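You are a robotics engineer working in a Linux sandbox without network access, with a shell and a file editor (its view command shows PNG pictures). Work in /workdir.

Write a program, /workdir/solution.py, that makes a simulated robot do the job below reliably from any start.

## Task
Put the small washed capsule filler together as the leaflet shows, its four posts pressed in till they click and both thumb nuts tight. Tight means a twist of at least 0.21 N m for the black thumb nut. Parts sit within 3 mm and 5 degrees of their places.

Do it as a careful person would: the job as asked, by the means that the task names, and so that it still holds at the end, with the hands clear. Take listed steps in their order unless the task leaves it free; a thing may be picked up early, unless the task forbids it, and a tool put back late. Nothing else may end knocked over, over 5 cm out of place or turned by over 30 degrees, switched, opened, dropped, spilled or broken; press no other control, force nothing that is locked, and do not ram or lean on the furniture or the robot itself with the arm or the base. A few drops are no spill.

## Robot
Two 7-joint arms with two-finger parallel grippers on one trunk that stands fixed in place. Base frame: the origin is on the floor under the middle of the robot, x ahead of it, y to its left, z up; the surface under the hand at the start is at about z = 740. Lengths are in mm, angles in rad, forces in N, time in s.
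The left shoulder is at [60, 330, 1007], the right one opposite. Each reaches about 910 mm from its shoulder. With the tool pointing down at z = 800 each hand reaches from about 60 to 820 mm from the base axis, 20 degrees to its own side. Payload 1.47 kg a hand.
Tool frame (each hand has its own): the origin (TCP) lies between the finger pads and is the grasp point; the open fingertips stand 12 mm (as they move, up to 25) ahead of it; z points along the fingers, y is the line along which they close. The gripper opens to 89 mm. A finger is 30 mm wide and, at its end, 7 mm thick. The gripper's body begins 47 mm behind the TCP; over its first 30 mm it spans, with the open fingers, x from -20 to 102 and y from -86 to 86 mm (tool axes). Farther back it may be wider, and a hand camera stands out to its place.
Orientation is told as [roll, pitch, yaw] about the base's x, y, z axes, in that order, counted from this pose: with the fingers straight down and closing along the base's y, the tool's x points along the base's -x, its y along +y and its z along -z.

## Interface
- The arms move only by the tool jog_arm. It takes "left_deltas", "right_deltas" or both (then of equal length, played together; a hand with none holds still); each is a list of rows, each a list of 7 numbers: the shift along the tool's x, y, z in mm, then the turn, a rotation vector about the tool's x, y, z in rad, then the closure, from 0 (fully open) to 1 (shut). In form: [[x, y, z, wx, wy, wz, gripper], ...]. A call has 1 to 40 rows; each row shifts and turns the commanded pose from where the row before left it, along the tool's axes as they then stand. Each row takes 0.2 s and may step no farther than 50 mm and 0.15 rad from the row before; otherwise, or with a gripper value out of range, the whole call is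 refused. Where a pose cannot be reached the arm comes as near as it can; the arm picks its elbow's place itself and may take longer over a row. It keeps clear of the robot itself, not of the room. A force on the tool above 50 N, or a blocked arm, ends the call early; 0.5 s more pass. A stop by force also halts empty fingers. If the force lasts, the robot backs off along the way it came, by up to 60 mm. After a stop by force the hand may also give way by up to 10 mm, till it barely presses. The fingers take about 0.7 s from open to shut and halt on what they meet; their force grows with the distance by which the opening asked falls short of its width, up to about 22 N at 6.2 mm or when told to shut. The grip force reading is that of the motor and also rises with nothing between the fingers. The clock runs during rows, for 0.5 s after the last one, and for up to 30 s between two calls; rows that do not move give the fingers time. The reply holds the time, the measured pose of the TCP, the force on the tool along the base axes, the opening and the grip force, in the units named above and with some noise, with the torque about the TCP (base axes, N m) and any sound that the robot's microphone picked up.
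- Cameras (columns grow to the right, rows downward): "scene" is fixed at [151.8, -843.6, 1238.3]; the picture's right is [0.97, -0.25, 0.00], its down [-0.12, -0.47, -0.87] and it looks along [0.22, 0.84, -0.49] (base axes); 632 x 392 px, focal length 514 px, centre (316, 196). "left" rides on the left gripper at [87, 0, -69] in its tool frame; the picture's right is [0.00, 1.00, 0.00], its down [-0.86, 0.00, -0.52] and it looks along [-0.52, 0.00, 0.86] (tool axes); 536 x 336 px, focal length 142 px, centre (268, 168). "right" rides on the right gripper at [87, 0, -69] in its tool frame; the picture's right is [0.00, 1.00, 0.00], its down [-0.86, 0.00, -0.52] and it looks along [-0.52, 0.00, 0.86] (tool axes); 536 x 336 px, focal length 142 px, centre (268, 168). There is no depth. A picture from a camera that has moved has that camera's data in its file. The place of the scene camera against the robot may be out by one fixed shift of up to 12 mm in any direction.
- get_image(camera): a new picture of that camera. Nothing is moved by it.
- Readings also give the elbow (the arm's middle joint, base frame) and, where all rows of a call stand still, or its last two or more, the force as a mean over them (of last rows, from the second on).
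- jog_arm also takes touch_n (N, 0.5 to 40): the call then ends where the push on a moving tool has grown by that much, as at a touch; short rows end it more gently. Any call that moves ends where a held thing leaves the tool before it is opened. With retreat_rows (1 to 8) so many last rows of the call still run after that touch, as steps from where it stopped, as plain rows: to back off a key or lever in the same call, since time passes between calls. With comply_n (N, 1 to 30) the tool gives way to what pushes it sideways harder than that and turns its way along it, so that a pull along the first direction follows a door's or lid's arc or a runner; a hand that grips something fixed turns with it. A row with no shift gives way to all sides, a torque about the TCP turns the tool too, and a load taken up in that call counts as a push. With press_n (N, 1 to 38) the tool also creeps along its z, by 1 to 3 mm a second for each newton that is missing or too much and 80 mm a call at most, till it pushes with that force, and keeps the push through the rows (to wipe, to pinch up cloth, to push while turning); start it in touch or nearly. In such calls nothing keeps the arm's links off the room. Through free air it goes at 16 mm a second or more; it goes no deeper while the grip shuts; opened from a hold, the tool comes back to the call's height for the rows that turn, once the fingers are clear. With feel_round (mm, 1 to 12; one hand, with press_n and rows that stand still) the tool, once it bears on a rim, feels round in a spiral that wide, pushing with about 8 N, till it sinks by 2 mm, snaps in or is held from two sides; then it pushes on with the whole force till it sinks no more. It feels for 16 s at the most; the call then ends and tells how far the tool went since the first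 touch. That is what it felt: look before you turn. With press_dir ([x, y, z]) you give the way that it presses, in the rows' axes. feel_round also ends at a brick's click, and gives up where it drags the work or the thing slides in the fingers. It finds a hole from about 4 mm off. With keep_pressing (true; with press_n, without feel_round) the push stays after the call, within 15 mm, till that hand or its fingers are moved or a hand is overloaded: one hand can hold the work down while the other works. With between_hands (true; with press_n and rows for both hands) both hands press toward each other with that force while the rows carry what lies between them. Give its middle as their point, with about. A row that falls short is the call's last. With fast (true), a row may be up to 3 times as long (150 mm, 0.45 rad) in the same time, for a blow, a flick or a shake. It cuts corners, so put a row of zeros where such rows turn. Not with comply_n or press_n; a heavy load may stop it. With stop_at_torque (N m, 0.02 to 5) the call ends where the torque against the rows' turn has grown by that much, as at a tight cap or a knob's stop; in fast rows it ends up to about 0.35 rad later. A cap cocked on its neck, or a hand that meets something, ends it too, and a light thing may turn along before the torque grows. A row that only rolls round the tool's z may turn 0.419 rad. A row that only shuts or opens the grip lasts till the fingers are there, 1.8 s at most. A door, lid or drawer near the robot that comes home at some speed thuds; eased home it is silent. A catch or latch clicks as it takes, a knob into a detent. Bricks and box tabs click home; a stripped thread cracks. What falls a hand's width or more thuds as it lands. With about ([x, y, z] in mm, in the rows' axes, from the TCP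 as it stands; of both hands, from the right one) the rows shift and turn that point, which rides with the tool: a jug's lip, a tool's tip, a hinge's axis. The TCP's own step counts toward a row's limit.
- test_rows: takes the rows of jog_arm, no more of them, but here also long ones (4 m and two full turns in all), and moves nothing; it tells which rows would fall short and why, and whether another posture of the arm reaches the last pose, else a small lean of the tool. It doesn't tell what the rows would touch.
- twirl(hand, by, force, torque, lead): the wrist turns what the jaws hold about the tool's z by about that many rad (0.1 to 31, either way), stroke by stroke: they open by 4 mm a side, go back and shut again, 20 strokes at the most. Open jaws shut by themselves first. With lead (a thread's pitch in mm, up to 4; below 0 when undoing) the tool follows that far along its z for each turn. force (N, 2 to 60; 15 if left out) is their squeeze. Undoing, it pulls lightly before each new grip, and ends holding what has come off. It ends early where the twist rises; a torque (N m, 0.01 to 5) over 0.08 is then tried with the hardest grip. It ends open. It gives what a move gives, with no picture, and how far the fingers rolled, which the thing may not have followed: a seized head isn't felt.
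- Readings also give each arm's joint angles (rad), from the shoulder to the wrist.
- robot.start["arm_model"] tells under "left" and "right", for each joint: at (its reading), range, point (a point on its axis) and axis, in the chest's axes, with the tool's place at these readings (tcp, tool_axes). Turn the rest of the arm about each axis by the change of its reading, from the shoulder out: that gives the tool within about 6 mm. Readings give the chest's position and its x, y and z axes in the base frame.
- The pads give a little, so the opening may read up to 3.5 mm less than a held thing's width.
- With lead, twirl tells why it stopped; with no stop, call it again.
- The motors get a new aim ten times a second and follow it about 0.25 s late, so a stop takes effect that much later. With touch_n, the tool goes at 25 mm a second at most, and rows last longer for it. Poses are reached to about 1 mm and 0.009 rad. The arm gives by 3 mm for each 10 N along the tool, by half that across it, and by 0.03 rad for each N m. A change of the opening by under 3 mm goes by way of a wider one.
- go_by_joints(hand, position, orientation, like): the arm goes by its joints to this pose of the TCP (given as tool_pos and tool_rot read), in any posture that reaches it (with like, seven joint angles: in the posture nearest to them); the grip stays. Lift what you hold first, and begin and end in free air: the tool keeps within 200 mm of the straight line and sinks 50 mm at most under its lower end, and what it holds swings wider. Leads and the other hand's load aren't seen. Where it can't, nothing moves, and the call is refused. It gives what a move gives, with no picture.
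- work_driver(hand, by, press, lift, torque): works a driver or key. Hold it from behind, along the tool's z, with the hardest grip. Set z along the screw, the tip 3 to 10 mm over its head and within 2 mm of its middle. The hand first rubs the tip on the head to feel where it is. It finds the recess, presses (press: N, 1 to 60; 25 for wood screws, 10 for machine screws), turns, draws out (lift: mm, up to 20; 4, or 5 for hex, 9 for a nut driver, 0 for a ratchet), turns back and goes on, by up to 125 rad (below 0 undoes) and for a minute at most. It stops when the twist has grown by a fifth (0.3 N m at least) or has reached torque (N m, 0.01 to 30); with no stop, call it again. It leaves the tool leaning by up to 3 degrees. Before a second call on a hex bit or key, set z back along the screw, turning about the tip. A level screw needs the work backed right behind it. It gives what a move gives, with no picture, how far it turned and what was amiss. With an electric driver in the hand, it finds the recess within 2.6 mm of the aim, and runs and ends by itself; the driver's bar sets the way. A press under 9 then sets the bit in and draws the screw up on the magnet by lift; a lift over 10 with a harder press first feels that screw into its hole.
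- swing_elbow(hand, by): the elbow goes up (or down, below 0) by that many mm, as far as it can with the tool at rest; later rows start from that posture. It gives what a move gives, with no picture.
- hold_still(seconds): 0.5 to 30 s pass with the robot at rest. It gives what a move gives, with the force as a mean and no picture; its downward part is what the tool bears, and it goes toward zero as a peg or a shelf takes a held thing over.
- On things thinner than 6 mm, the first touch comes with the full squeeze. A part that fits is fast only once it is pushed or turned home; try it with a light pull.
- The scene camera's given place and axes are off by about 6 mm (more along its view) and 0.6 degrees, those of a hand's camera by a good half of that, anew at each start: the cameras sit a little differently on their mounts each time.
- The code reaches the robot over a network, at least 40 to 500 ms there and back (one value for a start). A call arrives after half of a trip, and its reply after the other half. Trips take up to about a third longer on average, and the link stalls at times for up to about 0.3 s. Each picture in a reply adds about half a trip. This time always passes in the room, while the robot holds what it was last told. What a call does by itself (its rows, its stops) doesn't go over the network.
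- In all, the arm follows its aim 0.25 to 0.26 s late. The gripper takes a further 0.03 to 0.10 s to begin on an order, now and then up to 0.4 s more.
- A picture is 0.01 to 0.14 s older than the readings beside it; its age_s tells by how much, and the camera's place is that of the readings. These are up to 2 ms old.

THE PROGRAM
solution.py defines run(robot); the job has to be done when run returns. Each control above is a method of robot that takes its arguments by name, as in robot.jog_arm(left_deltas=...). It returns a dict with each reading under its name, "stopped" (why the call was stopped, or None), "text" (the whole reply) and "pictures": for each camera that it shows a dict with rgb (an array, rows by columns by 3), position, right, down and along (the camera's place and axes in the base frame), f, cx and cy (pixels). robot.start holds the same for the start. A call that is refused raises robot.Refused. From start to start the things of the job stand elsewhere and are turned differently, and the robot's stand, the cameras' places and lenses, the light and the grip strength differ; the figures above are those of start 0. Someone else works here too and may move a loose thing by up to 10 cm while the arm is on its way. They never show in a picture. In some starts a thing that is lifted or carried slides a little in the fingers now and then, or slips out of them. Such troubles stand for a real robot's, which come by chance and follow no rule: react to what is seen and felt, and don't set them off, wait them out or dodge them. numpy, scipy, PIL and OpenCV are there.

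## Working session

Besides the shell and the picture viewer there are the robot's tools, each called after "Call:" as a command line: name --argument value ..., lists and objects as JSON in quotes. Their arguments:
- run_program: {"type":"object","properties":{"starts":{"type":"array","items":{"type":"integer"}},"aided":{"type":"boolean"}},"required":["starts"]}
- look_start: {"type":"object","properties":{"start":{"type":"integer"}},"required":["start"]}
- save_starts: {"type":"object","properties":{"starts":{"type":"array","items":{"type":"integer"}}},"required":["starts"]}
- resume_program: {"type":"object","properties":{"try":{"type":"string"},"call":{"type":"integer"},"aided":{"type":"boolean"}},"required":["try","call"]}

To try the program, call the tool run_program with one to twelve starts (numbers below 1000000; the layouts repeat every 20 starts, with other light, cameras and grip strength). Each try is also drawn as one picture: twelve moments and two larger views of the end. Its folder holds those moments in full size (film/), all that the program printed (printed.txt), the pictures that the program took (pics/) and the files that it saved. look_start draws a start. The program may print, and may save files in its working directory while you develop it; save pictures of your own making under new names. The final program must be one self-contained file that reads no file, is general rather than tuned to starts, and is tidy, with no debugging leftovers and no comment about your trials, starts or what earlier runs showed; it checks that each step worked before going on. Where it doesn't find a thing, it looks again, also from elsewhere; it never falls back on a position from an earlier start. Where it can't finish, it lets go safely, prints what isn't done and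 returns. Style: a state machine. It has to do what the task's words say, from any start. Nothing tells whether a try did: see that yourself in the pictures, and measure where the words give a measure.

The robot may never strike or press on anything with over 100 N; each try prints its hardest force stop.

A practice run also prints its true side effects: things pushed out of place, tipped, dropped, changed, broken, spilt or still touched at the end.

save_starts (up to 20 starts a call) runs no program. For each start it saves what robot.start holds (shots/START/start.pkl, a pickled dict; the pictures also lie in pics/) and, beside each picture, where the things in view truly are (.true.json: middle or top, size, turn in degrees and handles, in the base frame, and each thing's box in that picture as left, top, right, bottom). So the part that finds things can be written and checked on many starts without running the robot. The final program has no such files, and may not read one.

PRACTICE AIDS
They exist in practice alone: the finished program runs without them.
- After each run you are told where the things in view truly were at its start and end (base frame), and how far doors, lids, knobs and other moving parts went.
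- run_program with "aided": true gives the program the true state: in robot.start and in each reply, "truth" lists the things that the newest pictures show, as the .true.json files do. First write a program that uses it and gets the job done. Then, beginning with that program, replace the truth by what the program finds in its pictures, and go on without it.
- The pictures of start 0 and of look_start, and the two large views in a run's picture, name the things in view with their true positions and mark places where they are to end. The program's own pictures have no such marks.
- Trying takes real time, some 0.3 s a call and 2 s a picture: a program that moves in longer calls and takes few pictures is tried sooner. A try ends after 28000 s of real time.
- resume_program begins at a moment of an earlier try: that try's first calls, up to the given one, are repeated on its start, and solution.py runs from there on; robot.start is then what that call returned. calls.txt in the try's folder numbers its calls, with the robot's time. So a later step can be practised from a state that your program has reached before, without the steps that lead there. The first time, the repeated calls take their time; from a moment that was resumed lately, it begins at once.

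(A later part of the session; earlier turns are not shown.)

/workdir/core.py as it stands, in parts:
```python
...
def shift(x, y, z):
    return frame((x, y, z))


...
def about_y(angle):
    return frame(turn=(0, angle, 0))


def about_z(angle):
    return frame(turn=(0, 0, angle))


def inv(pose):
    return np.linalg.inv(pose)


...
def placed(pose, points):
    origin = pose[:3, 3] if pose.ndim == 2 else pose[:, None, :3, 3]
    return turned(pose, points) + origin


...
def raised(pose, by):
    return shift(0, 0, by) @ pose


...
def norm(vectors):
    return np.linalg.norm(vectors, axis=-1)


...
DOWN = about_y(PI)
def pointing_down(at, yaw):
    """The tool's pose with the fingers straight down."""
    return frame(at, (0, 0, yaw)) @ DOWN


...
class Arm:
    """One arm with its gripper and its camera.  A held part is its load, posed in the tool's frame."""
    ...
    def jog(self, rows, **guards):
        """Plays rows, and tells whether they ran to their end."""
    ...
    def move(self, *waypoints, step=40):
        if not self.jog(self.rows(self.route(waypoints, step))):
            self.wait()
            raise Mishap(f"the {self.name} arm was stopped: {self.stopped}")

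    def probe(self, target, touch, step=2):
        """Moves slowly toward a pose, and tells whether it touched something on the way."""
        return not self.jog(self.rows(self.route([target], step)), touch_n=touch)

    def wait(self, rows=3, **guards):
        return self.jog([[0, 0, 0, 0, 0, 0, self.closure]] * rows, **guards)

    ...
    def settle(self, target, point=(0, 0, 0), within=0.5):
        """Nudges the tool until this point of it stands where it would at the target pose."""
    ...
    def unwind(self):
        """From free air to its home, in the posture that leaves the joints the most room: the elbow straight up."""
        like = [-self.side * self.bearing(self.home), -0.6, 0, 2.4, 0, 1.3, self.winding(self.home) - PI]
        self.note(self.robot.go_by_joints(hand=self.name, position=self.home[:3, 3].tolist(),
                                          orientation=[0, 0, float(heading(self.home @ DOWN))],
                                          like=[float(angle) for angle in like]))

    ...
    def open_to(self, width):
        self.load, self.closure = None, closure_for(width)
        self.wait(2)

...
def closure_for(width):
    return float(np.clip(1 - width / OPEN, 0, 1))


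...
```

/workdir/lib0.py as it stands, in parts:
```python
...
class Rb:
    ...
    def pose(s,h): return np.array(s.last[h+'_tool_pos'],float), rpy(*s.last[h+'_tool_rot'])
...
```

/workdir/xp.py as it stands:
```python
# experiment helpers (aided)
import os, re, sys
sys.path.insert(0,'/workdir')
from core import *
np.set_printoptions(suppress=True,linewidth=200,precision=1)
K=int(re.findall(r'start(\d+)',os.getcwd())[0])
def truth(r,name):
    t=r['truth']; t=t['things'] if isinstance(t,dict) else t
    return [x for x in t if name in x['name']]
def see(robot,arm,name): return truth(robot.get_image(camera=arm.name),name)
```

Call:
run_program --starts '[0,20,40,60,80,100]' --aided true

```text
start 0: the program ran to its end; ended at 129 s after 109 calls; force stops 0; side effects: none; picture: runs/019_start0/film.png
truly, at the start (base frame, mm): coil spring middle [447.0, -358.0, 750.0], turned -159.0 degrees; coil spring middle [452.0, -269.0, 762.0], turned 39.0 degrees; coil spring middle [574.0, -269.0, 750.0], turned -166.0 degrees; coil spring middle [344.0, 12.0, 762.0], turned -73.0 degrees; ejector plate middle [537.0, 313.0, 760.0], turned -17.0 degrees; long hole plate middle [285.0, 10.0, 770.0], turned -90.0 degrees; small middle plate middle [275.0, 235.0, 768.0], turned -90.0 degrees; small capping plate middle [377.0, 235.0, 769.0], turned -90.0 degrees; small guard frame middle [344.0, -374.0, 752.0], turned -135.0 degrees; steel washer middle [447.0, -155.0, 761.0], turned -90.0 degrees; steel washer middle [447.0, -195.0, 761.0], turned -90.0 degrees; small blue tamper middle [510.0, -215.0, 770.0], turned -90.0 degrees; white scraper card middle [525.0, 10.0, 779.0], turned -90.0 degrees; guide post middle [345.0, -155.0, 795.0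], turned -90.0 degrees; guide post middle [345.0, -195.0, 795.0], turned -90.0 degrees; guide post middle [345.0, -235.0, 795.0], turned -90.0 degrees
truly, at the end (base frame, mm): coil spring middle [447.0, -358.0, 750.0], turned -159.0 degrees; coil spring middle [452.0, -269.0, 762.0], turned 39.0 degrees; coil spring middle [574.0, -269.0, 750.0], turned -166.0 degrees; coil spring middle [344.0, 12.0, 762.0], turned -73.0 degrees; ejector plate middle [537.0, 313.0, 760.0], turned -17.0 degrees; long hole plate middle [285.0, 10.0, 770.0], turned -90.0 degrees; small middle plate middle [275.0, 235.0, 768.0], turned -90.0 degrees; small capping plate middle [377.0, 235.0, 769.0], turned -90.0 degrees; small guard frame middle [344.0, -374.0, 752.0], turned -135.0 degrees; steel washer middle [444.0, -153.0, 760.0], turned -89.0 degrees; steel washer middle [447.0, -195.0, 761.0], turned -74.0 degrees; small blue tamper middle [510.0, -215.0, 770.0], turned -90.0 degrees; white scraper card middle [525.0, 10.0, 779.0], turned -90.0 degrees; guide post middle [345.0, -155.0, 795.0], turned -90.0 degrees; guide post middle [345.0, -195.0, 795.0], turned -90.0 degrees; guide post middle [345.0, -235.0, 795.0], turned -90.0 degrees
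-6 0 9.5![ 0.3 -0.6 -5.9] [([444.0, -153.0, 760.0], 68)]| 16.0 15.4 15.4 15.8 15.8 15.6 15.9 16.1 16.0 15.9 15.5 15.3 [([447.0, -195.0, 761.0], 3)]|

start 20: the program ran to its end; ended at 121 s after 90 calls; force stops 0; side effects: none; picture: runs/019_start20/film.png
truly, at the start (base frame, mm): coil spring middle [447.0, -358.0, 750.0], turned -159.0 degrees; coil spring middle [452.0, -269.0, 762.0], turned 39.0 degrees; coil spring middle [574.0, -269.0, 750.0], turned -166.0 degrees; coil spring middle [344.0, 12.0, 762.0], turned -73.0 degrees; ejector plate middle [537.0, 313.0, 760.0], turned -17.0 degrees; long hole plate middle [285.0, 10.0, 770.0], turned -90.0 degrees; small middle plate middle [275.0, 235.0, 768.0], turned -90.0 degrees; small capping plate middle [377.0, 235.0, 769.0], turned -90.0 degrees; small guard frame middle [344.0, -374.0, 752.0], turned -135.0 degrees; steel washer middle [447.0, -155.0, 761.0], turned -90.0 degrees; steel washer middle [447.0, -195.0, 761.0], turned -90.0 degrees; small blue tamper middle [510.0, -215.0, 770.0], turned -90.0 degrees; white scraper card middle [525.0, 10.0, 779.0], turned -90.0 degrees; guide post middle [345.0, -155.0, 795.0], turned -90.0 degrees; guide post middle [345.0, -195.0, 795.0], turned -90.0 degrees; guide post middle [345.0, -235.0, 795.0], turned -90.0 degrees
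truly, at the end (base frame, mm): coil spring middle [447.0, -358.0, 750.0], turned -159.0 degrees; coil spring middle [452.0, -269.0, 762.0], turned 39.0 degrees; coil spring middle [574.0, -269.0, 750.0], turned -166.0 degrees; coil spring middle [344.0, 12.0, 762.0], turned -73.0 degrees; ejector plate middle [537.0, 313.0, 760.0], turned -17.0 degrees; long hole plate middle [285.0, 10.0, 770.0], turned -90.0 degrees; small middle plate middle [275.0, 235.0, 768.0], turned -90.0 degrees; small capping plate middle [377.0, 235.0, 769.0], turned -90.0 degrees; small guard frame middle [344.0, -374.0, 752.0], turned -135.0 degrees; steel washer middle [448.0, -154.0, 761.0], turned -86.0 degrees; steel washer middle [447.0, -196.0, 761.0], turned -68.0 degrees; small blue tamper middle [510.0, -215.0, 770.0], turned -90.0 degrees; white scraper card middle [525.0, 10.0, 779.0], turned -90.0 degrees; guide post middle [345.0, -155.0, 795.0], turned -90.0 degrees; guide post middle [345.0, -195.0, 795.0], turned -90.0 degrees; guide post middle [345.0, -235.0, 795.0], turned -90.0 degrees
-6 13 16.1 16.1 13.6![ 0.3  0.  -6.2] [([448.0, -154.0, 761.0], 18)]| 16.0 15.7 16.0 16.1 16.0 15.7 14.6 14.5 14.8 14.7 14.9 14.5 [([447.0, -196.0, 761.0], 6)]|

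start 40: the program ran to its end; ended at 41 s after 23 calls; force stops 0; side effects: none; picture: runs/019_start40/film.png
truly, at the start (base frame, mm): coil spring middle [447.0, -358.0, 750.0], turned -159.0 degrees; coil spring middle [452.0, -269.0, 762.0], turned 39.0 degrees; coil spring middle [574.0, -269.0, 750.0], turned -167.0 degrees; coil spring middle [344.0, 12.0, 762.0], turned -73.0 degrees; ejector plate middle [537.0, 313.0, 760.0], turned -17.0 degrees; long hole plate middle [285.0, 10.0, 770.0], turned -90.0 degrees; small middle plate middle [275.0, 235.0, 768.0], turned -90.0 degrees; small capping plate middle [377.0, 235.0, 769.0], turned -90.0 degrees; small guard frame middle [344.0, -374.0, 752.0], turned -135.0 degrees; steel washer middle [447.0, -155.0, 761.0], turned -90.0 degrees; steel washer middle [447.0, -195.0, 761.0], turned -90.0 degrees; small blue tamper middle [510.0, -215.0, 770.0], turned -90.0 degrees; white scraper card middle [525.0, 10.0, 779.0], turned -90.0 degrees; guide post middle [345.0, -155.0, 795.0], turned -90.0 degrees; guide post middle [345.0, -195.0, 795.0], turned -90.0 degrees; guide post middle [345.0, -235.0, 795.0], turned -90.0 degrees
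truly, at the end (base frame, mm): coil spring middle [447.0, -358.0, 750.0], turned -159.0 degrees; coil spring middle [452.0, -269.0, 762.0], turned 39.0 degrees; coil spring middle [574.0, -269.0, 750.0], turned -167.0 degrees; coil spring middle [344.0, 12.0, 762.0], turned -73.0 degrees; ejector plate middle [537.0, 313.0, 760.0], turned -17.0 degrees; long hole plate middle [285.0, 10.0, 770.0], turned -90.0 degrees; small middle plate middle [275.0, 235.0, 768.0], turned -90.0 degrees; small capping plate middle [377.0, 235.0, 769.0], turned -90.0 degrees; small guard frame middle [344.0, -375.0, 752.0], turned -135.0 degrees; steel washer middle [446.0, -155.0, 761.0], turned -87.0 degrees; steel washer middle [431.0, -193.0, 753.0], turned -128.0 degrees; small blue tamper middle [510.0, -215.0, 770.0], turned -90.0 degrees; white scraper card middle [525.0, 10.0, 779.0], turned -90.0 degrees; guide post middle [345.0, -155.0, 795.0], turned -90.0 degrees; guide post middle [345.0, -195.0, 795.0], turned -90.0 degrees; guide post middle [345.0, -235.0, 795.0], turned -90.0 degrees
-2 0 9.2![ 1.2 -0.1 -0.1] [([446.0, -155.0, 761.0], 25)]| 2.6![-3.5  1.1  2.5] [([431.0, -193.0, 753.0], 180)]|

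start 60: the program ran to its end; ended at 54 s after 42 calls; force stops 0; side effects: none; picture: runs/019_start60/film.png
truly, at the start (base frame, mm): coil spring middle [447.0, -358.0, 750.0], turned -159.0 degrees; coil spring middle [452.0, -269.0, 762.0], turned 39.0 degrees; coil spring middle [574.0, -269.0, 750.0], turned -166.0 degrees; coil spring middle [344.0, 12.0, 762.0], turned -73.0 degrees; ejector plate middle [537.0, 313.0, 760.0], turned -17.0 degrees; long hole plate middle [285.0, 10.0, 770.0], turned -90.0 degrees; small middle plate middle [275.0, 235.0, 768.0], turned -90.0 degrees; small capping plate middle [377.0, 235.0, 769.0], turned -90.0 degrees; small guard frame middle [344.0, -374.0, 752.0], turned -135.0 degrees; steel washer middle [447.0, -155.0, 761.0], turned -90.0 degrees; steel washer middle [447.0, -195.0, 761.0], turned -90.0 degrees; small blue tamper middle [510.0, -215.0, 770.0], turned -90.0 degrees; white scraper card middle [525.0, 10.0, 779.0], turned -90.0 degrees; guide post middle [345.0, -155.0, 795.0], turned -90.0 degrees; guide post middle [345.0, -195.0, 795.0], turned -90.0 degrees; guide post middle [345.0, -235.0, 795.0], turned -90.0 degrees
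truly, at the end (base frame, mm): coil spring middle [447.0, -358.0, 750.0], turned -159.0 degrees; coil spring middle [452.0, -269.0, 762.0], turned 39.0 degrees; coil spring middle [574.0, -269.0, 750.0], turned -166.0 degrees; coil spring middle [344.0, 12.0, 762.0], turned -73.0 degrees; ejector plate middle [537.0, 313.0, 760.0], turned -17.0 degrees; long hole plate middle [285.0, 10.0, 770.0], turned -90.0 degrees; small middle plate middle [275.0, 235.0, 768.0], turned -90.0 degrees; small capping plate middle [377.0, 235.0, 769.0], turned -90.0 degrees; small guard frame middle [344.0, -374.0, 752.0], turned -135.0 degrees; steel washer middle [446.0, -155.0, 761.0], turned -91.0 degrees; steel washer middle [448.0, -195.0, 760.0], turned -90.0 degrees; small blue tamper middle [510.0, -215.0, 770.0], turned -90.0 degrees; white scraper card middle [525.0, 10.0, 779.0], turned -90.0 degrees; guide post middle [345.0, -155.0, 795.0], turned -90.0 degrees; guide post middle [345.0, -195.0, 795.0], turned -90.0 degrees; guide post middle [345.0, -235.0, 795.0], turned -90.0 degrees
-2 13 15.5 13.8 12.8![ 0.3 -0.4 -1.1] [([446.0, -155.0, 761.0], 23)]| 15.7 11.9![-0.7  0.  -1. ] [([448.0, -195.0, 760.0], 20)]|

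start 80: the program ran to its end; ended at 117 s after 95 calls; force stops 0; side effects: none; picture: runs/019_start80/film.png
truly, at the start (base frame, mm): coil spring middle [447.0, -358.0, 750.0], turned -159.0 degrees; coil spring middle [452.0, -269.0, 762.0], turned 39.0 degrees; coil spring middle [574.0, -269.0, 750.0], turned -167.0 degrees; coil spring middle [344.0, 12.0, 762.0], turned -73.0 degrees; ejector plate middle [537.0, 313.0, 760.0], turned -17.0 degrees; long hole plate middle [285.0, 10.0, 770.0], turned -90.0 degrees; small middle plate middle [275.0, 235.0, 768.0], turned -90.0 degrees; small capping plate middle [377.0, 235.0, 769.0], turned -90.0 degrees; small guard frame middle [344.0, -374.0, 752.0], turned -135.0 degrees; small blue tamper middle [510.0, -215.0, 770.0], turned -90.0 degrees; white scraper card middle [525.0, 10.0, 779.0], turned -90.0 degrees; guide post middle [345.0, -155.0, 795.0], turned -90.0 degrees; guide post middle [345.0, -195.0, 795.0], turned -90.0 degrees; guide post middle [345.0, -235.0, 795.0], turned -90.0 degrees; guide post middle [345.0, -275.0, 795.0], turned -90.0 degrees; black thumb nut middle [496.0, -365.0, 748.0], turned 161.0 degrees
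truly, at the end (base frame, mm): coil spring middle [447.0, -358.0, 750.0], turned -159.0 degrees; coil spring middle [452.0, -269.0, 762.0], turned 39.0 degrees; coil spring middle [574.0, -269.0, 750.0], turned -167.0 degrees; coil spring middle [344.0, 12.0, 762.0], turned -73.0 degrees; ejector plate middle [537.0, 313.0, 760.0], turned -17.0 degrees; long hole plate middle [285.0, 10.0, 770.0], turned -90.0 degrees; small middle plate middle [275.0, 235.0, 768.0], turned -90.0 degrees; small capping plate middle [377.0, 235.0, 769.0], turned -90.0 degrees; small guard frame middle [344.0, -375.0, 752.0], turned -135.0 degrees; steel washer middle [446.0, -155.0, 761.0], turned -113.0 degrees; steel washer middle [443.0, -196.0, 760.0], turned -91.0 degrees; small blue tamper middle [510.0, -215.0, 770.0], turned -90.0 degrees; white scraper card middle [525.0, 10.0, 779.0], turned -90.0 degrees; guide post middle [345.0, -155.0, 795.0], turned -90.0 degrees; guide post middle [345.0, -195.0, 795.0], turned -90.0 degrees; guide post middle [345.0, -235.0, 795.0], turned -90.0 degrees
-4 13 16.2 15.7 15.2 14.6 14.7 14.7 14.9 14.8 14.7 14.7 14.9 12.1![ 0.1  0.  -3.7] [([446.0, -155.0, 761.0], 5)]| 16.2 15.8 13.0![-0.1  0.5 -4.1] [([443.0, -196.0, 760.0], 71)]|

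start 100: the program ran to its end; ended at 113 s after 92 calls; force stops 0; side effects: none; picture: runs/019_start100/film.png
truly, at the start (base frame, mm): coil spring middle [447.0, -358.0, 750.0], turned -159.0 degrees; coil spring middle [452.0, -269.0, 762.0], turned 39.0 degrees; coil spring middle [574.0, -269.0, 750.0], turned -166.0 degrees; coil spring middle [344.0, 12.0, 762.0], turned -73.0 degrees; ejector plate middle [537.0, 313.0, 760.0], turned -17.0 degrees; long hole plate middle [285.0, 10.0, 770.0], turned -90.0 degrees; small middle plate middle [275.0, 235.0, 768.0], turned -90.0 degrees; small capping plate middle [377.0, 235.0, 769.0], turned -90.0 degrees; small guard frame middle [344.0, -374.0, 752.0], turned -135.0 degrees; steel washer middle [447.0, -155.0, 761.0], turned -90.0 degrees; steel washer middle [447.0, -195.0, 761.0], turned -90.0 degrees; small blue tamper middle [510.0, -215.0, 770.0], turned -90.0 degrees; white scraper card middle [525.0, 10.0, 779.0], turned -90.0 degrees; guide post middle [345.0, -155.0, 795.0], turned -90.0 degrees; guide post middle [345.0, -195.0, 795.0], turned -90.0 degrees; guide post middle [345.0, -235.0, 795.0], turned -90.0 degrees
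truly, at the end (base frame, mm): coil spring middle [447.0, -358.0, 750.0], turned -159.0 degrees; coil spring middle [452.0, -269.0, 762.0], turned 39.0 degrees; coil spring middle [574.0, -269.0, 750.0], turned -166.0 degrees; coil spring middle [344.0, 12.0, 762.0], turned -73.0 degrees; ejector plate middle [537.0, 313.0, 760.0], turned -17.0 degrees; long hole plate middle [285.0, 10.0, 770.0], turned -90.0 degrees; small middle plate middle [275.0, 235.0, 768.0], turned -90.0 degrees; small capping plate middle [377.0, 235.0, 769.0], turned -90.0 degrees; small guard frame middle [344.0, -374.0, 752.0], turned -135.0 degrees; steel washer middle [446.0, -155.0, 761.0], turned -98.0 degrees; steel washer middle [443.0, -170.0, 759.0], turned 94.0 degrees; small blue tamper middle [510.0, -215.0, 770.0], turned -90.0 degrees; white scraper card middle [525.0, 10.0, 779.0], turned -90.0 degrees; guide post middle [345.0, -155.0, 795.0], turned -90.0 degrees; guide post middle [345.0, -195.0, 795.0], turned -90.0 degrees; guide post middle [345.0, -235.0, 795.0], turned -90.0 degrees
-4 11 15.6 15.7 16.2 16.0 16.0 15.8 16.3 16.1 15.5 15.9 16.3 16.2 [([446.0, -155.0, 761.0], 8)]| 15.5 16.2 10.8![ 0.3 -0.2 -4.2] []|
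```

```bash
cd /workdir && cat > solution.py <<'E'
import sys; sys.path.insert(0,'/workdir')
from xp import *
def run(robot):
    depth,asks,press={0:(-5,[13.5],2),20:(-5,[17,13.5],4),40:(-5,[17.6,14.5],1),60:(-5,[16.5,12],8),80:(-5,[12],0)}[K]
    L,A=Arm(robot,'left'),Arm(robot,'right'); L.unwind(); A.unwind(); rng=np.random.default_rng(K)
    out=[]; op=23
    def state(p):
        c=[t for t in see(robot,A,'washer') if norm(np.array(t['centre'][:2])-p[:2])<25]
        return (c[0]['centre'],c[0]['tilt']) if c else (None,None)
    def close(**k):
        for a in asks: A.closure=closure_for(a); A.wait(2,**k)
    for y in (-195,-155):
        A.closure=closure_for(op)
        A.move(pointing_down((447,y,900),0.0-3.14)); A.move(pointing_down((447,y,800),-3.14),step=20)
        for i in range(5):
            off=np.append(rng.uniform(-.6,.6,2),0); p=np.array((447,y,760+depth+25))
            T=pointing_down(p+off,-3.14)
            A.settle(raised(T,12),within=.7); A.probe(T,4,3); A.settle(T,within=1.0)
            close(); w=A.width; H=A.pose
            if w<asks[-1]+.4: out.append(f'{w:.1f}!'); A.open_to(op); break
            A.move(raised(H,20),step=7); A.wait(20); t=state(p)[1]; w2=A.width
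            if i==4 or (y==-155 and i==2): out.append(f'{w:.1f}/{w2:.1f}/{t}'); 
            if y==-155 and i==2: break
            A.settle(raised(T,6)); A.probe(raised(T,1),3); A.open_to(op); A.move(raised(T,12),step=5)
            if i<4: out.append(f'{w:.1f}/{w2:.1f}/{t}>{state(p)[1]}')
        A.move(raised(A.pose,60)); out.append('|')
    p=np.array((350.,-80,752))
    A.move(pointing_down((350,-80,880),-3.14)); A.move(pointing_down((350,-80,790),-3.14),step=20); A.probe(pointing_down((350,-80,776),-3.14),3); A.open_to(op); A.move(raised(A.pose,25),step=8)
    for i in range(7):
        c,t=state(p)
        if c is None: break
        p=np.array(c); T=pointing_down((p[0],p[1],752+25),-3.14)
        A.settle(raised(T,6),within=.7); A.probe(raised(T,-3),2,1); z=A.pose[2,3]
        close(**(dict(press_n=press) if press else {})); w=A.width; z2=A.pose[2,3]; H=A.pose
        A.move(raised(H,20),step=7); A.wait(15); c,t2=state(p); out.append(f'\n t{t} z{z:.1f},{z2:.1f} w{w:.1f}/{A.width:.1f} up{c and c[2]-A.pose[2,3]+25:.1f} t{t2}')
        A.probe(raised(H,1.5),3); A.open_to(op); A.move(raised(A.pose,25),step=8)
    print(asks,press,' '.join(out))
E
```

```text
(no output)
```

Call:
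run_program --starts '[0,20,40,60,80]' --aided true

```text
start 0: the program crashed; ended at 111 s after 82 calls; force stops 1, the hardest at 57 N; side effects: sf base is still touched; picture: runs/020_start0/film.png
truly, at the start (base frame, mm): coil spring middle [447.0, -358.0, 750.0], turned -159.0 degrees; coil spring middle [452.0, -269.0, 762.0], turned 39.0 degrees; coil spring middle [574.0, -269.0, 750.0], turned -166.0 degrees; coil spring middle [344.0, 12.0, 762.0], turned -73.0 degrees; ejector plate middle [537.0, 313.0, 760.0], turned -17.0 degrees; long hole plate middle [285.0, 10.0, 770.0], turned -90.0 degrees; small middle plate middle [275.0, 235.0, 768.0], turned -90.0 degrees; small capping plate middle [377.0, 235.0, 769.0], turned -90.0 degrees; small guard frame middle [344.0, -374.0, 752.0], turned -135.0 degrees; steel washer middle [447.0, -155.0, 761.0], turned -90.0 degrees; steel washer middle [447.0, -195.0, 761.0], turned -90.0 degrees; small blue tamper middle [510.0, -215.0, 770.0], turned -90.0 degrees; white scraper card middle [525.0, 10.0, 779.0], turned -90.0 degrees; guide post middle [345.0, -155.0, 795.0], turned -90.0 degrees; guide post middle [345.0, -195.0, 795.0], turned -90.0 degrees; guide post middle [345.0, -235.0, 795.0], turned -90.0 degrees
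truly, at the end (base frame, mm): coil spring middle [447.0, -358.0, 750.0], turned -159.0 degrees; coil spring middle [452.0, -269.0, 762.0], turned 39.0 degrees; coil spring middle [574.0, -269.0, 750.0], turned -166.0 degrees; coil spring middle [344.0, 12.0, 762.0], turned -73.0 degrees; ejector plate middle [537.0, 313.0, 760.0], turned -17.0 degrees; long hole plate middle [285.0, 10.0, 770.0], turned -90.0 degrees; small middle plate middle [275.0, 235.0, 768.0], turned -90.0 degrees; small capping plate middle [377.0, 235.0, 769.0], turned -90.0 degrees; small guard frame middle [344.0, -374.0, 752.0], turned -135.0 degrees; steel washer middle [447.0, -155.0, 761.0], turned -90.0 degrees; steel washer middle [447.0, -194.0, 761.0], turned -95.0 degrees; small blue tamper middle [510.0, -215.0, 770.0], turned -90.0 degrees; white scraper card middle [525.0, 10.0, 779.0], turned -90.0 degrees; guide post middle [345.0, -155.0, 795.0], turned -90.0 degrees; guide post middle [345.0, -195.0, 795.0], turned -90.0 degrees; guide post middle [345.0, -235.0, 795.0], turned -90.0 degrees
Traceback (most recent call last):
  File "solution.py", line 18, in run
    A.settle(raised(T,12),within=.7); A.probe(T,4,3); A.settle(T,within=1.0)
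                                                      ~~~~~~~~^^^^^^^^^^^^^^
  File "/workdir/core.py", line 1069, in settle
    self.move(shift(*gain * error) @ swung, step=5)
    ~~~~~~~~~^^^^^^^^^^^^^^^^^^^^^^^^^^^^^^^^^^^^^^
  File "/workdir/core.py", line 1050, in move
    raise Mishap(f"the {self.name} arm was stopped: {self.stopped}")
core.Mishap: the right arm was stopped:

start 20: the program crashed; ended at 118 s after 83 calls; force stops 1, the hardest at 54 N; side effects: sf base is still touched; picture: runs/020_start20/film.png
truly, at the start (base frame, mm): coil spring middle [447.0, -358.0, 750.0], turned -159.0 degrees; coil spring middle [452.0, -269.0, 762.0], turned 39.0 degrees; coil spring middle [574.0, -269.0, 750.0], turned -166.0 degrees; coil spring middle [344.0, 12.0, 762.0], turned -73.0 degrees; ejector plate middle [537.0, 313.0, 760.0], turned -17.0 degrees; long hole plate middle [285.0, 10.0, 770.0], turned -90.0 degrees; small middle plate middle [275.0, 235.0, 768.0], turned -90.0 degrees; small capping plate middle [377.0, 235.0, 769.0], turned -90.0 degrees; small guard frame middle [344.0, -374.0, 752.0], turned -135.0 degrees; steel washer middle [447.0, -155.0, 761.0], turned -90.0 degrees; steel washer middle [447.0, -195.0, 761.0], turned -90.0 degrees; small blue tamper middle [510.0, -215.0, 770.0], turned -90.0 degrees; white scraper card middle [525.0, 10.0, 779.0], turned -90.0 degrees; guide post middle [345.0, -155.0, 795.0], turned -90.0 degrees; guide post middle [345.0, -195.0, 795.0], turned -90.0 degrees; guide post middle [345.0, -235.0, 795.0], turned -90.0 degrees
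truly, at the end (base frame, mm): coil spring middle [447.0, -358.0, 750.0], turned -159.0 degrees; coil spring middle [452.0, -269.0, 762.0], turned 39.0 degrees; coil spring middle [574.0, -269.0, 750.0], turned -166.0 degrees; coil spring middle [344.0, 12.0, 762.0], turned -73.0 degrees; ejector plate middle [537.0, 313.0, 760.0], turned -17.0 degrees; long hole plate middle [285.0, 10.0, 770.0], turned -90.0 degrees; small middle plate middle [275.0, 235.0, 768.0], turned -90.0 degrees; small capping plate middle [377.0, 235.0, 769.0], turned -90.0 degrees; small guard frame middle [344.0, -374.0, 752.0], turned -135.0 degrees; steel washer middle [447.0, -155.0, 761.0], turned -90.0 degrees; steel washer middle [449.0, -200.0, 759.0], turned -162.0 degrees; small blue tamper middle [510.0, -215.0, 770.0], turned -90.0 degrees; white scraper card middle [525.0, 10.0, 779.0], turned -90.0 degrees; guide post middle [345.0, -155.0, 795.0], turned -90.0 degrees; guide post middle [345.0, -195.0, 795.0], turned -90.0 degrees; guide post middle [345.0, -235.0, 795.0], turned -90.0 degrees
Traceback (most recent call last):
  File "solution.py", line 18, in run
    A.settle(raised(T,12),within=.7); A.probe(T,4,3); A.settle(T,within=1.0)
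                                                      ~~~~~~~~^^^^^^^^^^^^^^
  File "/workdir/core.py", line 1069, in settle
    self.move(shift(*gain * error) @ swung, step=5)
    ~~~~~~~~~^^^^^^^^^^^^^^^^^^^^^^^^^^^^^^^^^^^^^^
  File "/workdir/core.py", line 1050, in move
    raise Mishap(f"the {self.name} arm was stopped: {self.stopped}")
core.Mishap: the right arm was stopped:

start 40: the program crashed; ended at 125 s after 80 calls; force stops 1, the hardest at 53 N; side effects: sf base is still touched; picture: runs/020_start40/film.png
truly, at the start (base frame, mm): coil spring middle [447.0, -358.0, 750.0], turned -159.0 degrees; coil spring middle [452.0, -269.0, 762.0], turned 39.0 degrees; coil spring middle [574.0, -269.0, 750.0], turned -167.0 degrees; coil spring middle [344.0, 12.0, 762.0], turned -73.0 degrees; ejector plate middle [537.0, 313.0, 760.0], turned -17.0 degrees; long hole plate middle [285.0, 10.0, 770.0], turned -90.0 degrees; small middle plate middle [275.0, 235.0, 768.0], turned -90.0 degrees; small capping plate middle [377.0, 235.0, 769.0], turned -90.0 degrees; small guard frame middle [344.0, -374.0, 752.0], turned -135.0 degrees; steel washer middle [447.0, -155.0, 761.0], turned -90.0 degrees; steel washer middle [447.0, -195.0, 761.0], turned -90.0 degrees; small blue tamper middle [510.0, -215.0, 770.0], turned -90.0 degrees; white scraper card middle [525.0, 10.0, 779.0], turned -90.0 degrees; guide post middle [345.0, -155.0, 795.0], turned -90.0 degrees; guide post middle [345.0, -195.0, 795.0], turned -90.0 degrees; guide post middle [345.0, -235.0, 795.0], turned -90.0 degrees
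truly, at the end (base frame, mm): coil spring middle [447.0, -358.0, 750.0], turned -159.0 degrees; coil spring middle [452.0, -269.0, 762.0], turned 39.0 degrees; coil spring middle [574.0, -269.0, 750.0], turned -167.0 degrees; coil spring middle [344.0, 12.0, 762.0], turned -73.0 degrees; ejector plate middle [537.0, 313.0, 760.0], turned -17.0 degrees; long hole plate middle [285.0, 10.0, 770.0], turned -90.0 degrees; small middle plate middle [275.0, 235.0, 768.0], turned -90.0 degrees; small capping plate middle [377.0, 235.0, 769.0], turned -90.0 degrees; small guard frame middle [344.0, -374.0, 752.0], turned -135.0 degrees; steel washer middle [447.0, -155.0, 761.0], turned -90.0 degrees; steel washer middle [446.0, -195.0, 761.0], turned -113.0 degrees; small blue tamper middle [510.0, -215.0, 770.0], turned -90.0 degrees; white scraper card middle [525.0, 10.0, 779.0], turned -90.0 degrees; guide post middle [345.0, -155.0, 795.0], turned -90.0 degrees; guide post middle [345.0, -195.0, 795.0], turned -90.0 degrees; guide post middle [345.0, -235.0, 795.0], turned -90.0 degrees
Traceback (most recent call last):
  File "solution.py", line 18, in run
    A.settle(raised(T,12),within=.7); A.probe(T,4,3); A.settle(T,within=1.0)
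                                                      ~~~~~~~~^^^^^^^^^^^^^^
  File "/workdir/core.py", line 1069, in settle
    self.move(shift(*gain * error) @ swung, step=5)
    ~~~~~~~~~^^^^^^^^^^^^^^^^^^^^^^^^^^^^^^^^^^^^^^
  File "/workdir/core.py", line 1050, in move
    raise Mishap(f"the {self.name} arm was stopped: {self.stopped}")
core.Mishap: the right arm was stopped:

start 60: the program crashed; ended at 129 s after 97 calls; force stops 1, the hardest at 54 N; side effects: sf base is still touched; picture: runs/020_start60/film.png
truly, at the start (base frame, mm): coil spring middle [447.0, -358.0, 750.0], turned -159.0 degrees; coil spring middle [452.0, -269.0, 762.0], turned 39.0 degrees; coil spring middle [574.0, -269.0, 750.0], turned -166.0 degrees; coil spring middle [344.0, 12.0, 762.0], turned -73.0 degrees; ejector plate middle [537.0, 313.0, 760.0], turned -17.0 degrees; long hole plate middle [285.0, 10.0, 770.0], turned -90.0 degrees; small middle plate middle [275.0, 235.0, 768.0], turned -90.0 degrees; small capping plate middle [377.0, 235.0, 769.0], turned -90.0 degrees; small guard frame middle [344.0, -374.0, 752.0], turned -135.0 degrees; steel washer middle [447.0, -155.0, 761.0], turned -90.0 degrees; steel washer middle [447.0, -195.0, 761.0], turned -90.0 degrees; small blue tamper middle [510.0, -215.0, 770.0], turned -90.0 degrees; white scraper card middle [525.0, 10.0, 779.0], turned -90.0 degrees; guide post middle [345.0, -155.0, 795.0], turned -90.0 degrees; guide post middle [345.0, -195.0, 795.0], turned -90.0 degrees; guide post middle [345.0, -235.0, 795.0], turned -90.0 degrees
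truly, at the end (base frame, mm): coil spring middle [447.0, -358.0, 750.0], turned -159.0 degrees; coil spring middle [452.0, -269.0, 762.0], turned 39.0 degrees; coil spring middle [574.0, -269.0, 750.0], turned -166.0 degrees; coil spring middle [344.0, 12.0, 762.0], turned -73.0 degrees; ejector plate middle [537.0, 313.0, 760.0], turned -17.0 degrees; long hole plate middle [285.0, 10.0, 770.0], turned -90.0 degrees; small middle plate middle [275.0, 235.0, 768.0], turned -90.0 degrees; small capping plate middle [377.0, 235.0, 769.0], turned -90.0 degrees; small guard frame middle [344.0, -374.0, 752.0], turned -135.0 degrees; steel washer middle [447.0, -155.0, 761.0], turned -90.0 degrees; steel washer middle [447.0, -194.0, 761.0], turned -67.0 degrees; small blue tamper middle [510.0, -215.0, 770.0], turned -90.0 degrees; white scraper card middle [525.0, 10.0, 779.0], turned -90.0 degrees; guide post middle [345.0, -155.0, 795.0], turned -90.0 degrees; guide post middle [345.0, -195.0, 795.0], turned -90.0 degrees; guide post middle [345.0, -235.0, 795.0], turned -90.0 degrees
Traceback (most recent call last):
  File "solution.py", line 18, in run
    A.settle(raised(T,12),within=.7); A.probe(T,4,3); A.settle(T,within=1.0)
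                                                      ~~~~~~~~^^^^^^^^^^^^^^
  File "/workdir/core.py", line 1069, in settle
    self.move(shift(*gain * error) @ swung, step=5)
    ~~~~~~~~~^^^^^^^^^^^^^^^^^^^^^^^^^^^^^^^^^^^^^^
  File "/workdir/core.py", line 1050, in move
    raise Mishap(f"the {self.name} arm was stopped: {self.stopped}")
core.Mishap: the right arm was stopped:

start 80: the program crashed; ended at 62 s after 41 calls; force stops 1, the hardest at 61 N; side effects: sf base is still touched; picture: runs/020_start80/film.png
truly, at the start (base frame, mm): coil spring middle [447.0, -358.0, 750.0], turned -159.0 degrees; coil spring middle [452.0, -269.0, 762.0], turned 39.0 degrees; coil spring middle [574.0, -269.0, 750.0], turned -167.0 degrees; coil spring middle [344.0, 12.0, 762.0], turned -73.0 degrees; ejector plate middle [537.0, 313.0, 760.0], turned -17.0 degrees; long hole plate middle [285.0, 10.0, 770.0], turned -90.0 degrees; small middle plate middle [275.0, 235.0, 768.0], turned -90.0 degrees; small capping plate middle [377.0, 235.0, 769.0], turned -90.0 degrees; small guard frame middle [344.0, -374.0, 752.0], turned -135.0 degrees; small blue tamper middle [510.0, -215.0, 770.0], turned -90.0 degrees; white scraper card middle [525.0, 10.0, 779.0], turned -90.0 degrees; guide post middle [345.0, -155.0, 795.0], turned -90.0 degrees; guide post middle [345.0, -195.0, 795.0], turned -90.0 degrees; guide post middle [345.0, -235.0, 795.0], turned -90.0 degrees; guide post middle [345.0, -275.0, 795.0], turned -90.0 degrees; black thumb nut middle [496.0, -365.0, 748.0], turned 161.0 degrees
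truly, at the end (base frame, mm): coil spring middle [447.0, -358.0, 750.0], turned -159.0 degrees; coil spring middle [452.0, -269.0, 762.0], turned 39.0 degrees; coil spring middle [574.0, -269.0, 750.0], turned -167.0 degrees; coil spring middle [344.0, 12.0, 762.0], turned -73.0 degrees; ejector plate middle [537.0, 313.0, 760.0], turned -17.0 degrees; long hole plate middle [285.0, 10.0, 770.0], turned -90.0 degrees; small middle plate middle [275.0, 235.0, 768.0], turned -90.0 degrees; small capping plate middle [377.0, 235.0, 769.0], turned -90.0 degrees; small guard frame middle [344.0, -374.0, 752.0], turned -135.0 degrees; steel washer middle [444.0, -160.0, 759.0], turned -41.0 degrees; steel washer middle [450.0, -200.0, 759.0], turned -157.0 degrees; small blue tamper middle [510.0, -215.0, 770.0], turned -90.0 degrees; white scraper card middle [525.0, 10.0, 779.0], turned -90.0 degrees; guide post middle [345.0, -155.0, 795.0], turned -90.0 degrees; guide post middle [345.0, -195.0, 795.0], turned -90.0 degrees; guide post middle [345.0, -235.0, 795.0], turned -90.0 degrees
Traceback (most recent call last):
  File "solution.py", line 18, in run
    A.settle(raised(T,12),within=.7); A.probe(T,4,3); A.settle(T,within=1.0)
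                                                      ~~~~~~~~^^^^^^^^^^^^^^
  File "/workdir/core.py", line 1069, in settle
    self.move(shift(*gain * error) @ swung, step=5)
    ~~~~~~~~~^^^^^^^^^^^^^^^^^^^^^^^^^^^^^^^^^^^^^^
  File "/workdir/core.py", line 1050, in move
    raise Mishap(f"the {self.name} arm was stopped: {self.stopped}")
core.Mishap: the right arm was stopped:
```

```bash
cd /workdir && python - <<'E'
s=open('solution.py').read()
s=s.replace("(447,y,900),0.0-3.14","(447,y,900),-1.57").replace("(447,y,800),-3.14","(447,y,800),-1.57").replace("p+off,-3.14","p+off,-1.57").replace("350,-80","350,-60").replace("350.,-80","350.,-60")
s=s.replace("def run(robot):","out=[]\ndef run(robot):\n    try: run2(robot)\n    except Exception as e: out.append(repr(e))\n    print(' '.join(out))\ndef run2(robot):").replace("out=[]; op=23","op=23; out.append(f'{asks} {press}')").replace("    print(asks,press,' '.join(out))\n","")
s=s.replace("A.probe(T,4,3); A.settle(T,within=1.0)","A.probe(T,4,3) or A.settle(T,within=1.0)").replace("A.move(raised(A.pose,60))","A.move(raised(A.pose,100))")
open('solution.py','w').write(s)
E
```

```text
(no output)
```

Call:
run_program --starts '[0,20,40,60]' --aided true

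```text
start 0: the program ran to its end; ended at 58 s after 42 calls; force stops 0; side effects: none; picture: runs/021_start0/film.png
truly, at the start (base frame, mm): coil spring middle [447.0, -358.0, 750.0], turned -159.0 degrees; coil spring middle [452.0, -269.0, 762.0], turned 39.0 degrees; coil spring middle [574.0, -269.0, 750.0], turned -166.0 degrees; coil spring middle [344.0, 12.0, 762.0], turned -73.0 degrees; ejector plate middle [537.0, 313.0, 760.0], turned -17.0 degrees; long hole plate middle [285.0, 10.0, 770.0], turned -90.0 degrees; small middle plate middle [275.0, 235.0, 768.0], turned -90.0 degrees; small capping plate middle [377.0, 235.0, 769.0], turned -90.0 degrees; small guard frame middle [344.0, -374.0, 752.0], turned -135.0 degrees; steel washer middle [447.0, -155.0, 761.0], turned -90.0 degrees; steel washer middle [447.0, -195.0, 761.0], turned -90.0 degrees; small blue tamper middle [510.0, -215.0, 770.0], turned -90.0 degrees; white scraper card middle [525.0, 10.0, 779.0], turned -90.0 degrees; guide post middle [345.0, -155.0, 795.0], turned -90.0 degrees; guide post middle [345.0, -195.0, 795.0], turned -90.0 degrees; guide post middle [345.0, -235.0, 795.0], turned -90.0 degrees
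truly, at the end (base frame, mm): coil spring middle [447.0, -358.0, 750.0], turned -159.0 degrees; coil spring middle [452.0, -269.0, 762.0], turned 39.0 degrees; coil spring middle [574.0, -269.0, 750.0], turned -166.0 degrees; coil spring middle [344.0, 12.0, 762.0], turned -73.0 degrees; ejector plate middle [537.0, 313.0, 760.0], turned -17.0 degrees; long hole plate middle [285.0, 10.0, 770.0], turned -90.0 degrees; small middle plate middle [275.0, 235.0, 768.0], turned -90.0 degrees; small capping plate middle [377.0, 235.0, 769.0], turned -90.0 degrees; small guard frame middle [344.0, -374.0, 752.0], turned -135.0 degrees; steel washer middle [455.0, -167.0, 753.0], turned -139.0 degrees; steel washer middle [448.0, -195.0, 760.0], turned -91.0 degrees; small blue tamper middle [510.0, -215.0, 770.0], turned -90.0 degrees; white scraper card middle [525.0, 10.0, 779.0], turned -90.0 degrees; guide post middle [345.0, -155.0, 795.0], turned -90.0 degrees; guide post middle [345.0, -195.0, 795.0], turned -90.0 degrees; guide post middle [345.0, -235.0, 795.0], turned -90.0 degrees
[13.5] 2 13.8! | 16.2/16.2/3>34 13.0! |

start 20: the program ran to its end; ended at 309 s after 219 calls; force stops 0; side effects: none; picture: runs/021_start20/film.png
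truly, at the start (base frame, mm): coil spring middle [447.0, -358.0, 750.0], turned -159.0 degrees; coil spring middle [452.0, -269.0, 762.0], turned 39.0 degrees; coil spring middle [574.0, -269.0, 750.0], turned -166.0 degrees; coil spring middle [344.0, 12.0, 762.0], turned -73.0 degrees; ejector plate middle [537.0, 313.0, 760.0], turned -17.0 degrees; long hole plate middle [285.0, 10.0, 770.0], turned -90.0 degrees; small middle plate middle [275.0, 235.0, 768.0], turned -90.0 degrees; small capping plate middle [377.0, 235.0, 769.0], turned -90.0 degrees; small guard frame middle [344.0, -374.0, 752.0], turned -135.0 degrees; steel washer middle [447.0, -155.0, 761.0], turned -90.0 degrees; steel washer middle [447.0, -195.0, 761.0], turned -90.0 degrees; small blue tamper middle [510.0, -215.0, 770.0], turned -90.0 degrees; white scraper card middle [525.0, 10.0, 779.0], turned -90.0 degrees; guide post middle [345.0, -155.0, 795.0], turned -90.0 degrees; guide post middle [345.0, -195.0, 795.0], turned -90.0 degrees; guide post middle [345.0, -235.0, 795.0], turned -90.0 degrees
truly, at the end (base frame, mm): coil spring middle [447.0, -358.0, 750.0], turned -159.0 degrees; coil spring middle [452.0, -269.0, 762.0], turned 39.0 degrees; coil spring middle [574.0, -269.0, 750.0], turned -166.0 degrees; coil spring middle [344.0, 12.0, 762.0], turned -73.0 degrees; ejector plate middle [537.0, 313.0, 760.0], turned -17.0 degrees; long hole plate middle [285.0, 10.0, 770.0], turned -90.0 degrees; small middle plate middle [275.0, 235.0, 768.0], turned -90.0 degrees; small capping plate middle [377.0, 235.0, 769.0], turned -90.0 degrees; small guard frame middle [344.0, -374.0, 752.0], turned -135.0 degrees; steel washer middle [350.0, -60.0, 753.0], turned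 -175.0 degrees; steel washer middle [447.0, -190.0, 759.0], turned -40.0 degrees; small blue tamper middle [510.0, -215.0, 770.0], turned -90.0 degrees; white scraper card middle [525.0, 10.0, 779.0], turned -90.0 degrees; guide post middle [345.0, -155.0, 795.0], turned -90.0 degrees; guide post middle [345.0, -195.0, 795.0], turned -90.0 degrees; guide post middle [345.0, -235.0, 795.0], turned -90.0 degrees
[17, 13.5] 4 15.9/15.9/2>2 16.3/16.3/2>69 15.8/15.8/68>69 14.6/14.6/66>71 14.8/14.8/71 | 16.1/16.1/2>13 16.0/16.0/10>None 16.1/16.1/4 | 
 t0 z783.0,784.0 w14.7/13.6 up-24.1 t0 
 t0 z782.8,783.2 w13.9/13.6 up-23.8 t0 
 t0 z784.1,784.0 w13.7/13.3 up-25.1 t0 
 t0 z783.7,782.3 w12.9/13.1 up-24.0 t0 
 t0 z783.7,778.7 w12.7/13.0 up-19.1 t0 
 t0 z777.4,778.4 w13.6/13.3 up-19.1 t0 
 t0 z777.2,778.4 w13.6/13.0 up-19.2 t0

start 40: the program ran to its end; ended at 199 s after 134 calls; force stops 0; side effects: none; picture: runs/021_start40/film.png
truly, at the start (base frame, mm): coil spring middle [447.0, -358.0, 750.0], turned -159.0 degrees; coil spring middle [452.0, -269.0, 762.0], turned 39.0 degrees; coil spring middle [574.0, -269.0, 750.0], turned -167.0 degrees; coil spring middle [344.0, 12.0, 762.0], turned -73.0 degrees; ejector plate middle [537.0, 313.0, 760.0], turned -17.0 degrees; long hole plate middle [285.0, 10.0, 770.0], turned -90.0 degrees; small middle plate middle [275.0, 235.0, 768.0], turned -90.0 degrees; small capping plate middle [377.0, 235.0, 769.0], turned -90.0 degrees; small guard frame middle [344.0, -374.0, 752.0], turned -135.0 degrees; steel washer middle [447.0, -155.0, 761.0], turned -90.0 degrees; steel washer middle [447.0, -195.0, 761.0], turned -90.0 degrees; small blue tamper middle [510.0, -215.0, 770.0], turned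 -90.0 degrees; white scraper card middle [525.0, 10.0, 779.0], turned -90.0 degrees; guide post middle [345.0, -155.0, 795.0], turned -90.0 degrees; guide post middle [345.0, -195.0, 795.0], turned -90.0 degrees; guide post middle [345.0, -235.0, 795.0], turned -90.0 degrees
truly, at the end (base frame, mm): coil spring middle [447.0, -358.0, 750.0], turned -159.0 degrees; coil spring middle [452.0, -269.0, 762.0], turned 39.0 degrees; coil spring middle [574.0, -269.0, 750.0], turned -167.0 degrees; coil spring middle [344.0, 12.0, 762.0], turned -73.0 degrees; ejector plate middle [537.0, 313.0, 760.0], turned -17.0 degrees; long hole plate middle [285.0, 10.0, 770.0], turned -90.0 degrees; small middle plate middle [275.0, 235.0, 768.0], turned -90.0 degrees; small capping plate middle [377.0, 235.0, 769.0], turned -90.0 degrees; small guard frame middle [344.0, -375.0, 752.0], turned -135.0 degrees; steel washer middle [442.0, -154.0, 759.0], turned -78.0 degrees; steel washer middle [448.0, -196.0, 761.0], turned -68.0 degrees; small blue tamper middle [510.0, -215.0, 770.0], turned -90.0 degrees; white scraper card middle [525.0, 10.0, 779.0], turned -90.0 degrees; guide post middle [345.0, -155.0, 795.0], turned -90.0 degrees; guide post middle [345.0, -195.0, 795.0], turned -90.0 degrees; guide post middle [345.0, -235.0, 795.0], turned -90.0 degrees
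[17.6, 14.5] 1 16.0/16.0/2>7 16.0/16.0/6>10 16.3/16.3/12>9 15.5/15.5/15>5 14.7! | 16.1/16.1/7>12 15.2/14.8/68>68 14.8! |

start 60: the program ran to its end; ended at 179 s after 129 calls; force stops 0; side effects: none; picture: runs/021_start60/film.png
truly, at the start (base frame, mm): coil spring middle [447.0, -358.0, 750.0], turned -159.0 degrees; coil spring middle [452.0, -269.0, 762.0], turned 39.0 degrees; coil spring middle [574.0, -269.0, 750.0], turned -166.0 degrees; coil spring middle [344.0, 12.0, 762.0], turned -73.0 degrees; ejector plate middle [537.0, 313.0, 760.0], turned -17.0 degrees; long hole plate middle [285.0, 10.0, 770.0], turned -90.0 degrees; small middle plate middle [275.0, 235.0, 768.0], turned -90.0 degrees; small capping plate middle [377.0, 235.0, 769.0], turned -90.0 degrees; small guard frame middle [344.0, -374.0, 752.0], turned -135.0 degrees; steel washer middle [447.0, -155.0, 761.0], turned -90.0 degrees; steel washer middle [447.0, -195.0, 761.0], turned -90.0 degrees; small blue tamper middle [510.0, -215.0, 770.0], turned -90.0 degrees; white scraper card middle [525.0, 10.0, 779.0], turned -90.0 degrees; guide post middle [345.0, -155.0, 795.0], turned -90.0 degrees; guide post middle [345.0, -195.0, 795.0], turned -90.0 degrees; guide post middle [345.0, -235.0, 795.0], turned -90.0 degrees
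truly, at the end (base frame, mm): coil spring middle [447.0, -358.0, 750.0], turned -159.0 degrees; coil spring middle [452.0, -269.0, 762.0], turned 39.0 degrees; coil spring middle [574.0, -269.0, 750.0], turned -166.0 degrees; coil spring middle [344.0, 12.0, 762.0], turned -73.0 degrees; ejector plate middle [537.0, 313.0, 760.0], turned -17.0 degrees; long hole plate middle [285.0, 10.0, 770.0], turned -90.0 degrees; small middle plate middle [275.0, 235.0, 768.0], turned -90.0 degrees; small capping plate middle [377.0, 235.0, 769.0], turned -90.0 degrees; small guard frame middle [344.0, -374.0, 752.0], turned -135.0 degrees; steel washer middle [451.0, -154.0, 760.0], turned -85.0 degrees; steel washer middle [448.0, -195.0, 761.0], turned -100.0 degrees; small blue tamper middle [510.0, -215.0, 770.0], turned -90.0 degrees; white scraper card middle [525.0, 10.0, 779.0], turned -90.0 degrees; guide post middle [345.0, -155.0, 795.0], turned -90.0 degrees; guide post middle [345.0, -195.0, 795.0], turned -90.0 degrees; guide post middle [345.0, -235.0, 795.0], turned -90.0 degrees
[16.5, 12] 8 16.0/16.0/0>10 15.8/15.8/7>4 15.8/15.8/4>7 16.0/16.0/8>0 15.5/15.5/1 | 15.9/15.9/4>3 16.1/16.1/3>68 12.5/12.5/68 |
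```

```bash
cd /workdir && cat > solution.py <<'E'
import sys; sys.path.insert(0,'/workdir')
from xp import *
out=[]
def run(robot):
    try: run2(robot)
    except Exception as e: out.append(repr(e))
    print(' '.join(out))
def run2(robot):
    L,A=Arm(robot,'left'),Arm(robot,'right'); L.unwind(); A.unwind(); rng=np.random.default_rng(K); op=23
    def state(p):
        c=[t for t in see(robot,A,'washer') if norm(np.array(t['centre'][:2])-p[:2])<25]
        return (c[0]['centre'],c[0]['tilt']) if c else (None,None)
    A.closure=closure_for(op); y=-195
    A.move(pointing_down((447,y,900),-1.57)); A.move(pointing_down((447,y,800),-1.57),step=20)
    T=pointing_down((447,y,780),-1.57)
    A.settle(raised(T,12),within=.7); A.probe(T,4,3) or A.settle(T,within=1.0)
    for a in (17,13): A.closure=closure_for(a); A.wait(2)
    out.append(f'w{A.width}'); A.move(raised(A.pose,100))
    p=np.array((350.,-60,752))
    A.move(pointing_down((350,-60,880),-3.14)); A.move(pointing_down((350,-60,790),-3.14),step=20); A.probe(pointing_down((350,-60,776),-3.14),3); A.open_to(op); A.move(raised(A.pose,25),step=8)
    V={0:[(3,12,0),(6,11,0),(12,9,0),(20,6,0),(6,0,0),(3,12,0),(6,11,0),(12,9,0)],
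       20:[(4,12,.3),(8,10,.3),(4,12,.7),(8,10,.7),(4,12,.3),(8,10,.3),(4,12,.7),(8,10,.7)]}[K%40]
    for press,ask,lean in V:
        c,t=state(p)
        if c is None: break
        p=np.array(c); T=shift(p[0],p[1],752)@about_z(-3.14)@about_y(-lean)@DOWN@shift(15*(lean>0),0,-25)
        if lean and placed(T,(15,0,25))[2]<751: T=T@shift(-30,0,0)
        if lean: T=T@shift(-3*np.sign(placed(inv(T),p)[0])*-1,0,0); T=raised(T,752-placed(T,[(15,0,25),(-15,0,25)])[:,2].min())
        A.move(raised(T,25)); A.settle(raised(T,8),(0,0,25),within=.7); A.probe(raised(T,-3),3,2); z=A.pose[2,3]-T[2,3]
        rows=[[0]*6+[closure_for(op)]]*4+[[0]*6+[closure_for(17.5)]]*2+[[0]*6+[closure_for(ask)]]*2
        A.closure=closure_for(ask); A.jog(rows,press_n=press,press_dir=[float(v) for v in -A.pose[2,:3]])
        w=A.width; z2=A.pose[2,3]-T[2,3]; H=A.pose
        A.move(raised(H,20),step=7); A.wait(10); c,t2=state(p); out.append(f'\n {press,ask,lean} t{t} z{z:.1f},{z2:.1f} w{w:.1f}/{A.width:.1f} up{c and c[2]-753} t{t2}')
        A.probe(raised(H,1.5),3); A.open_to(op); A.move(raised(A.pose,25),step=8)
E
```

```text
(no output)
```

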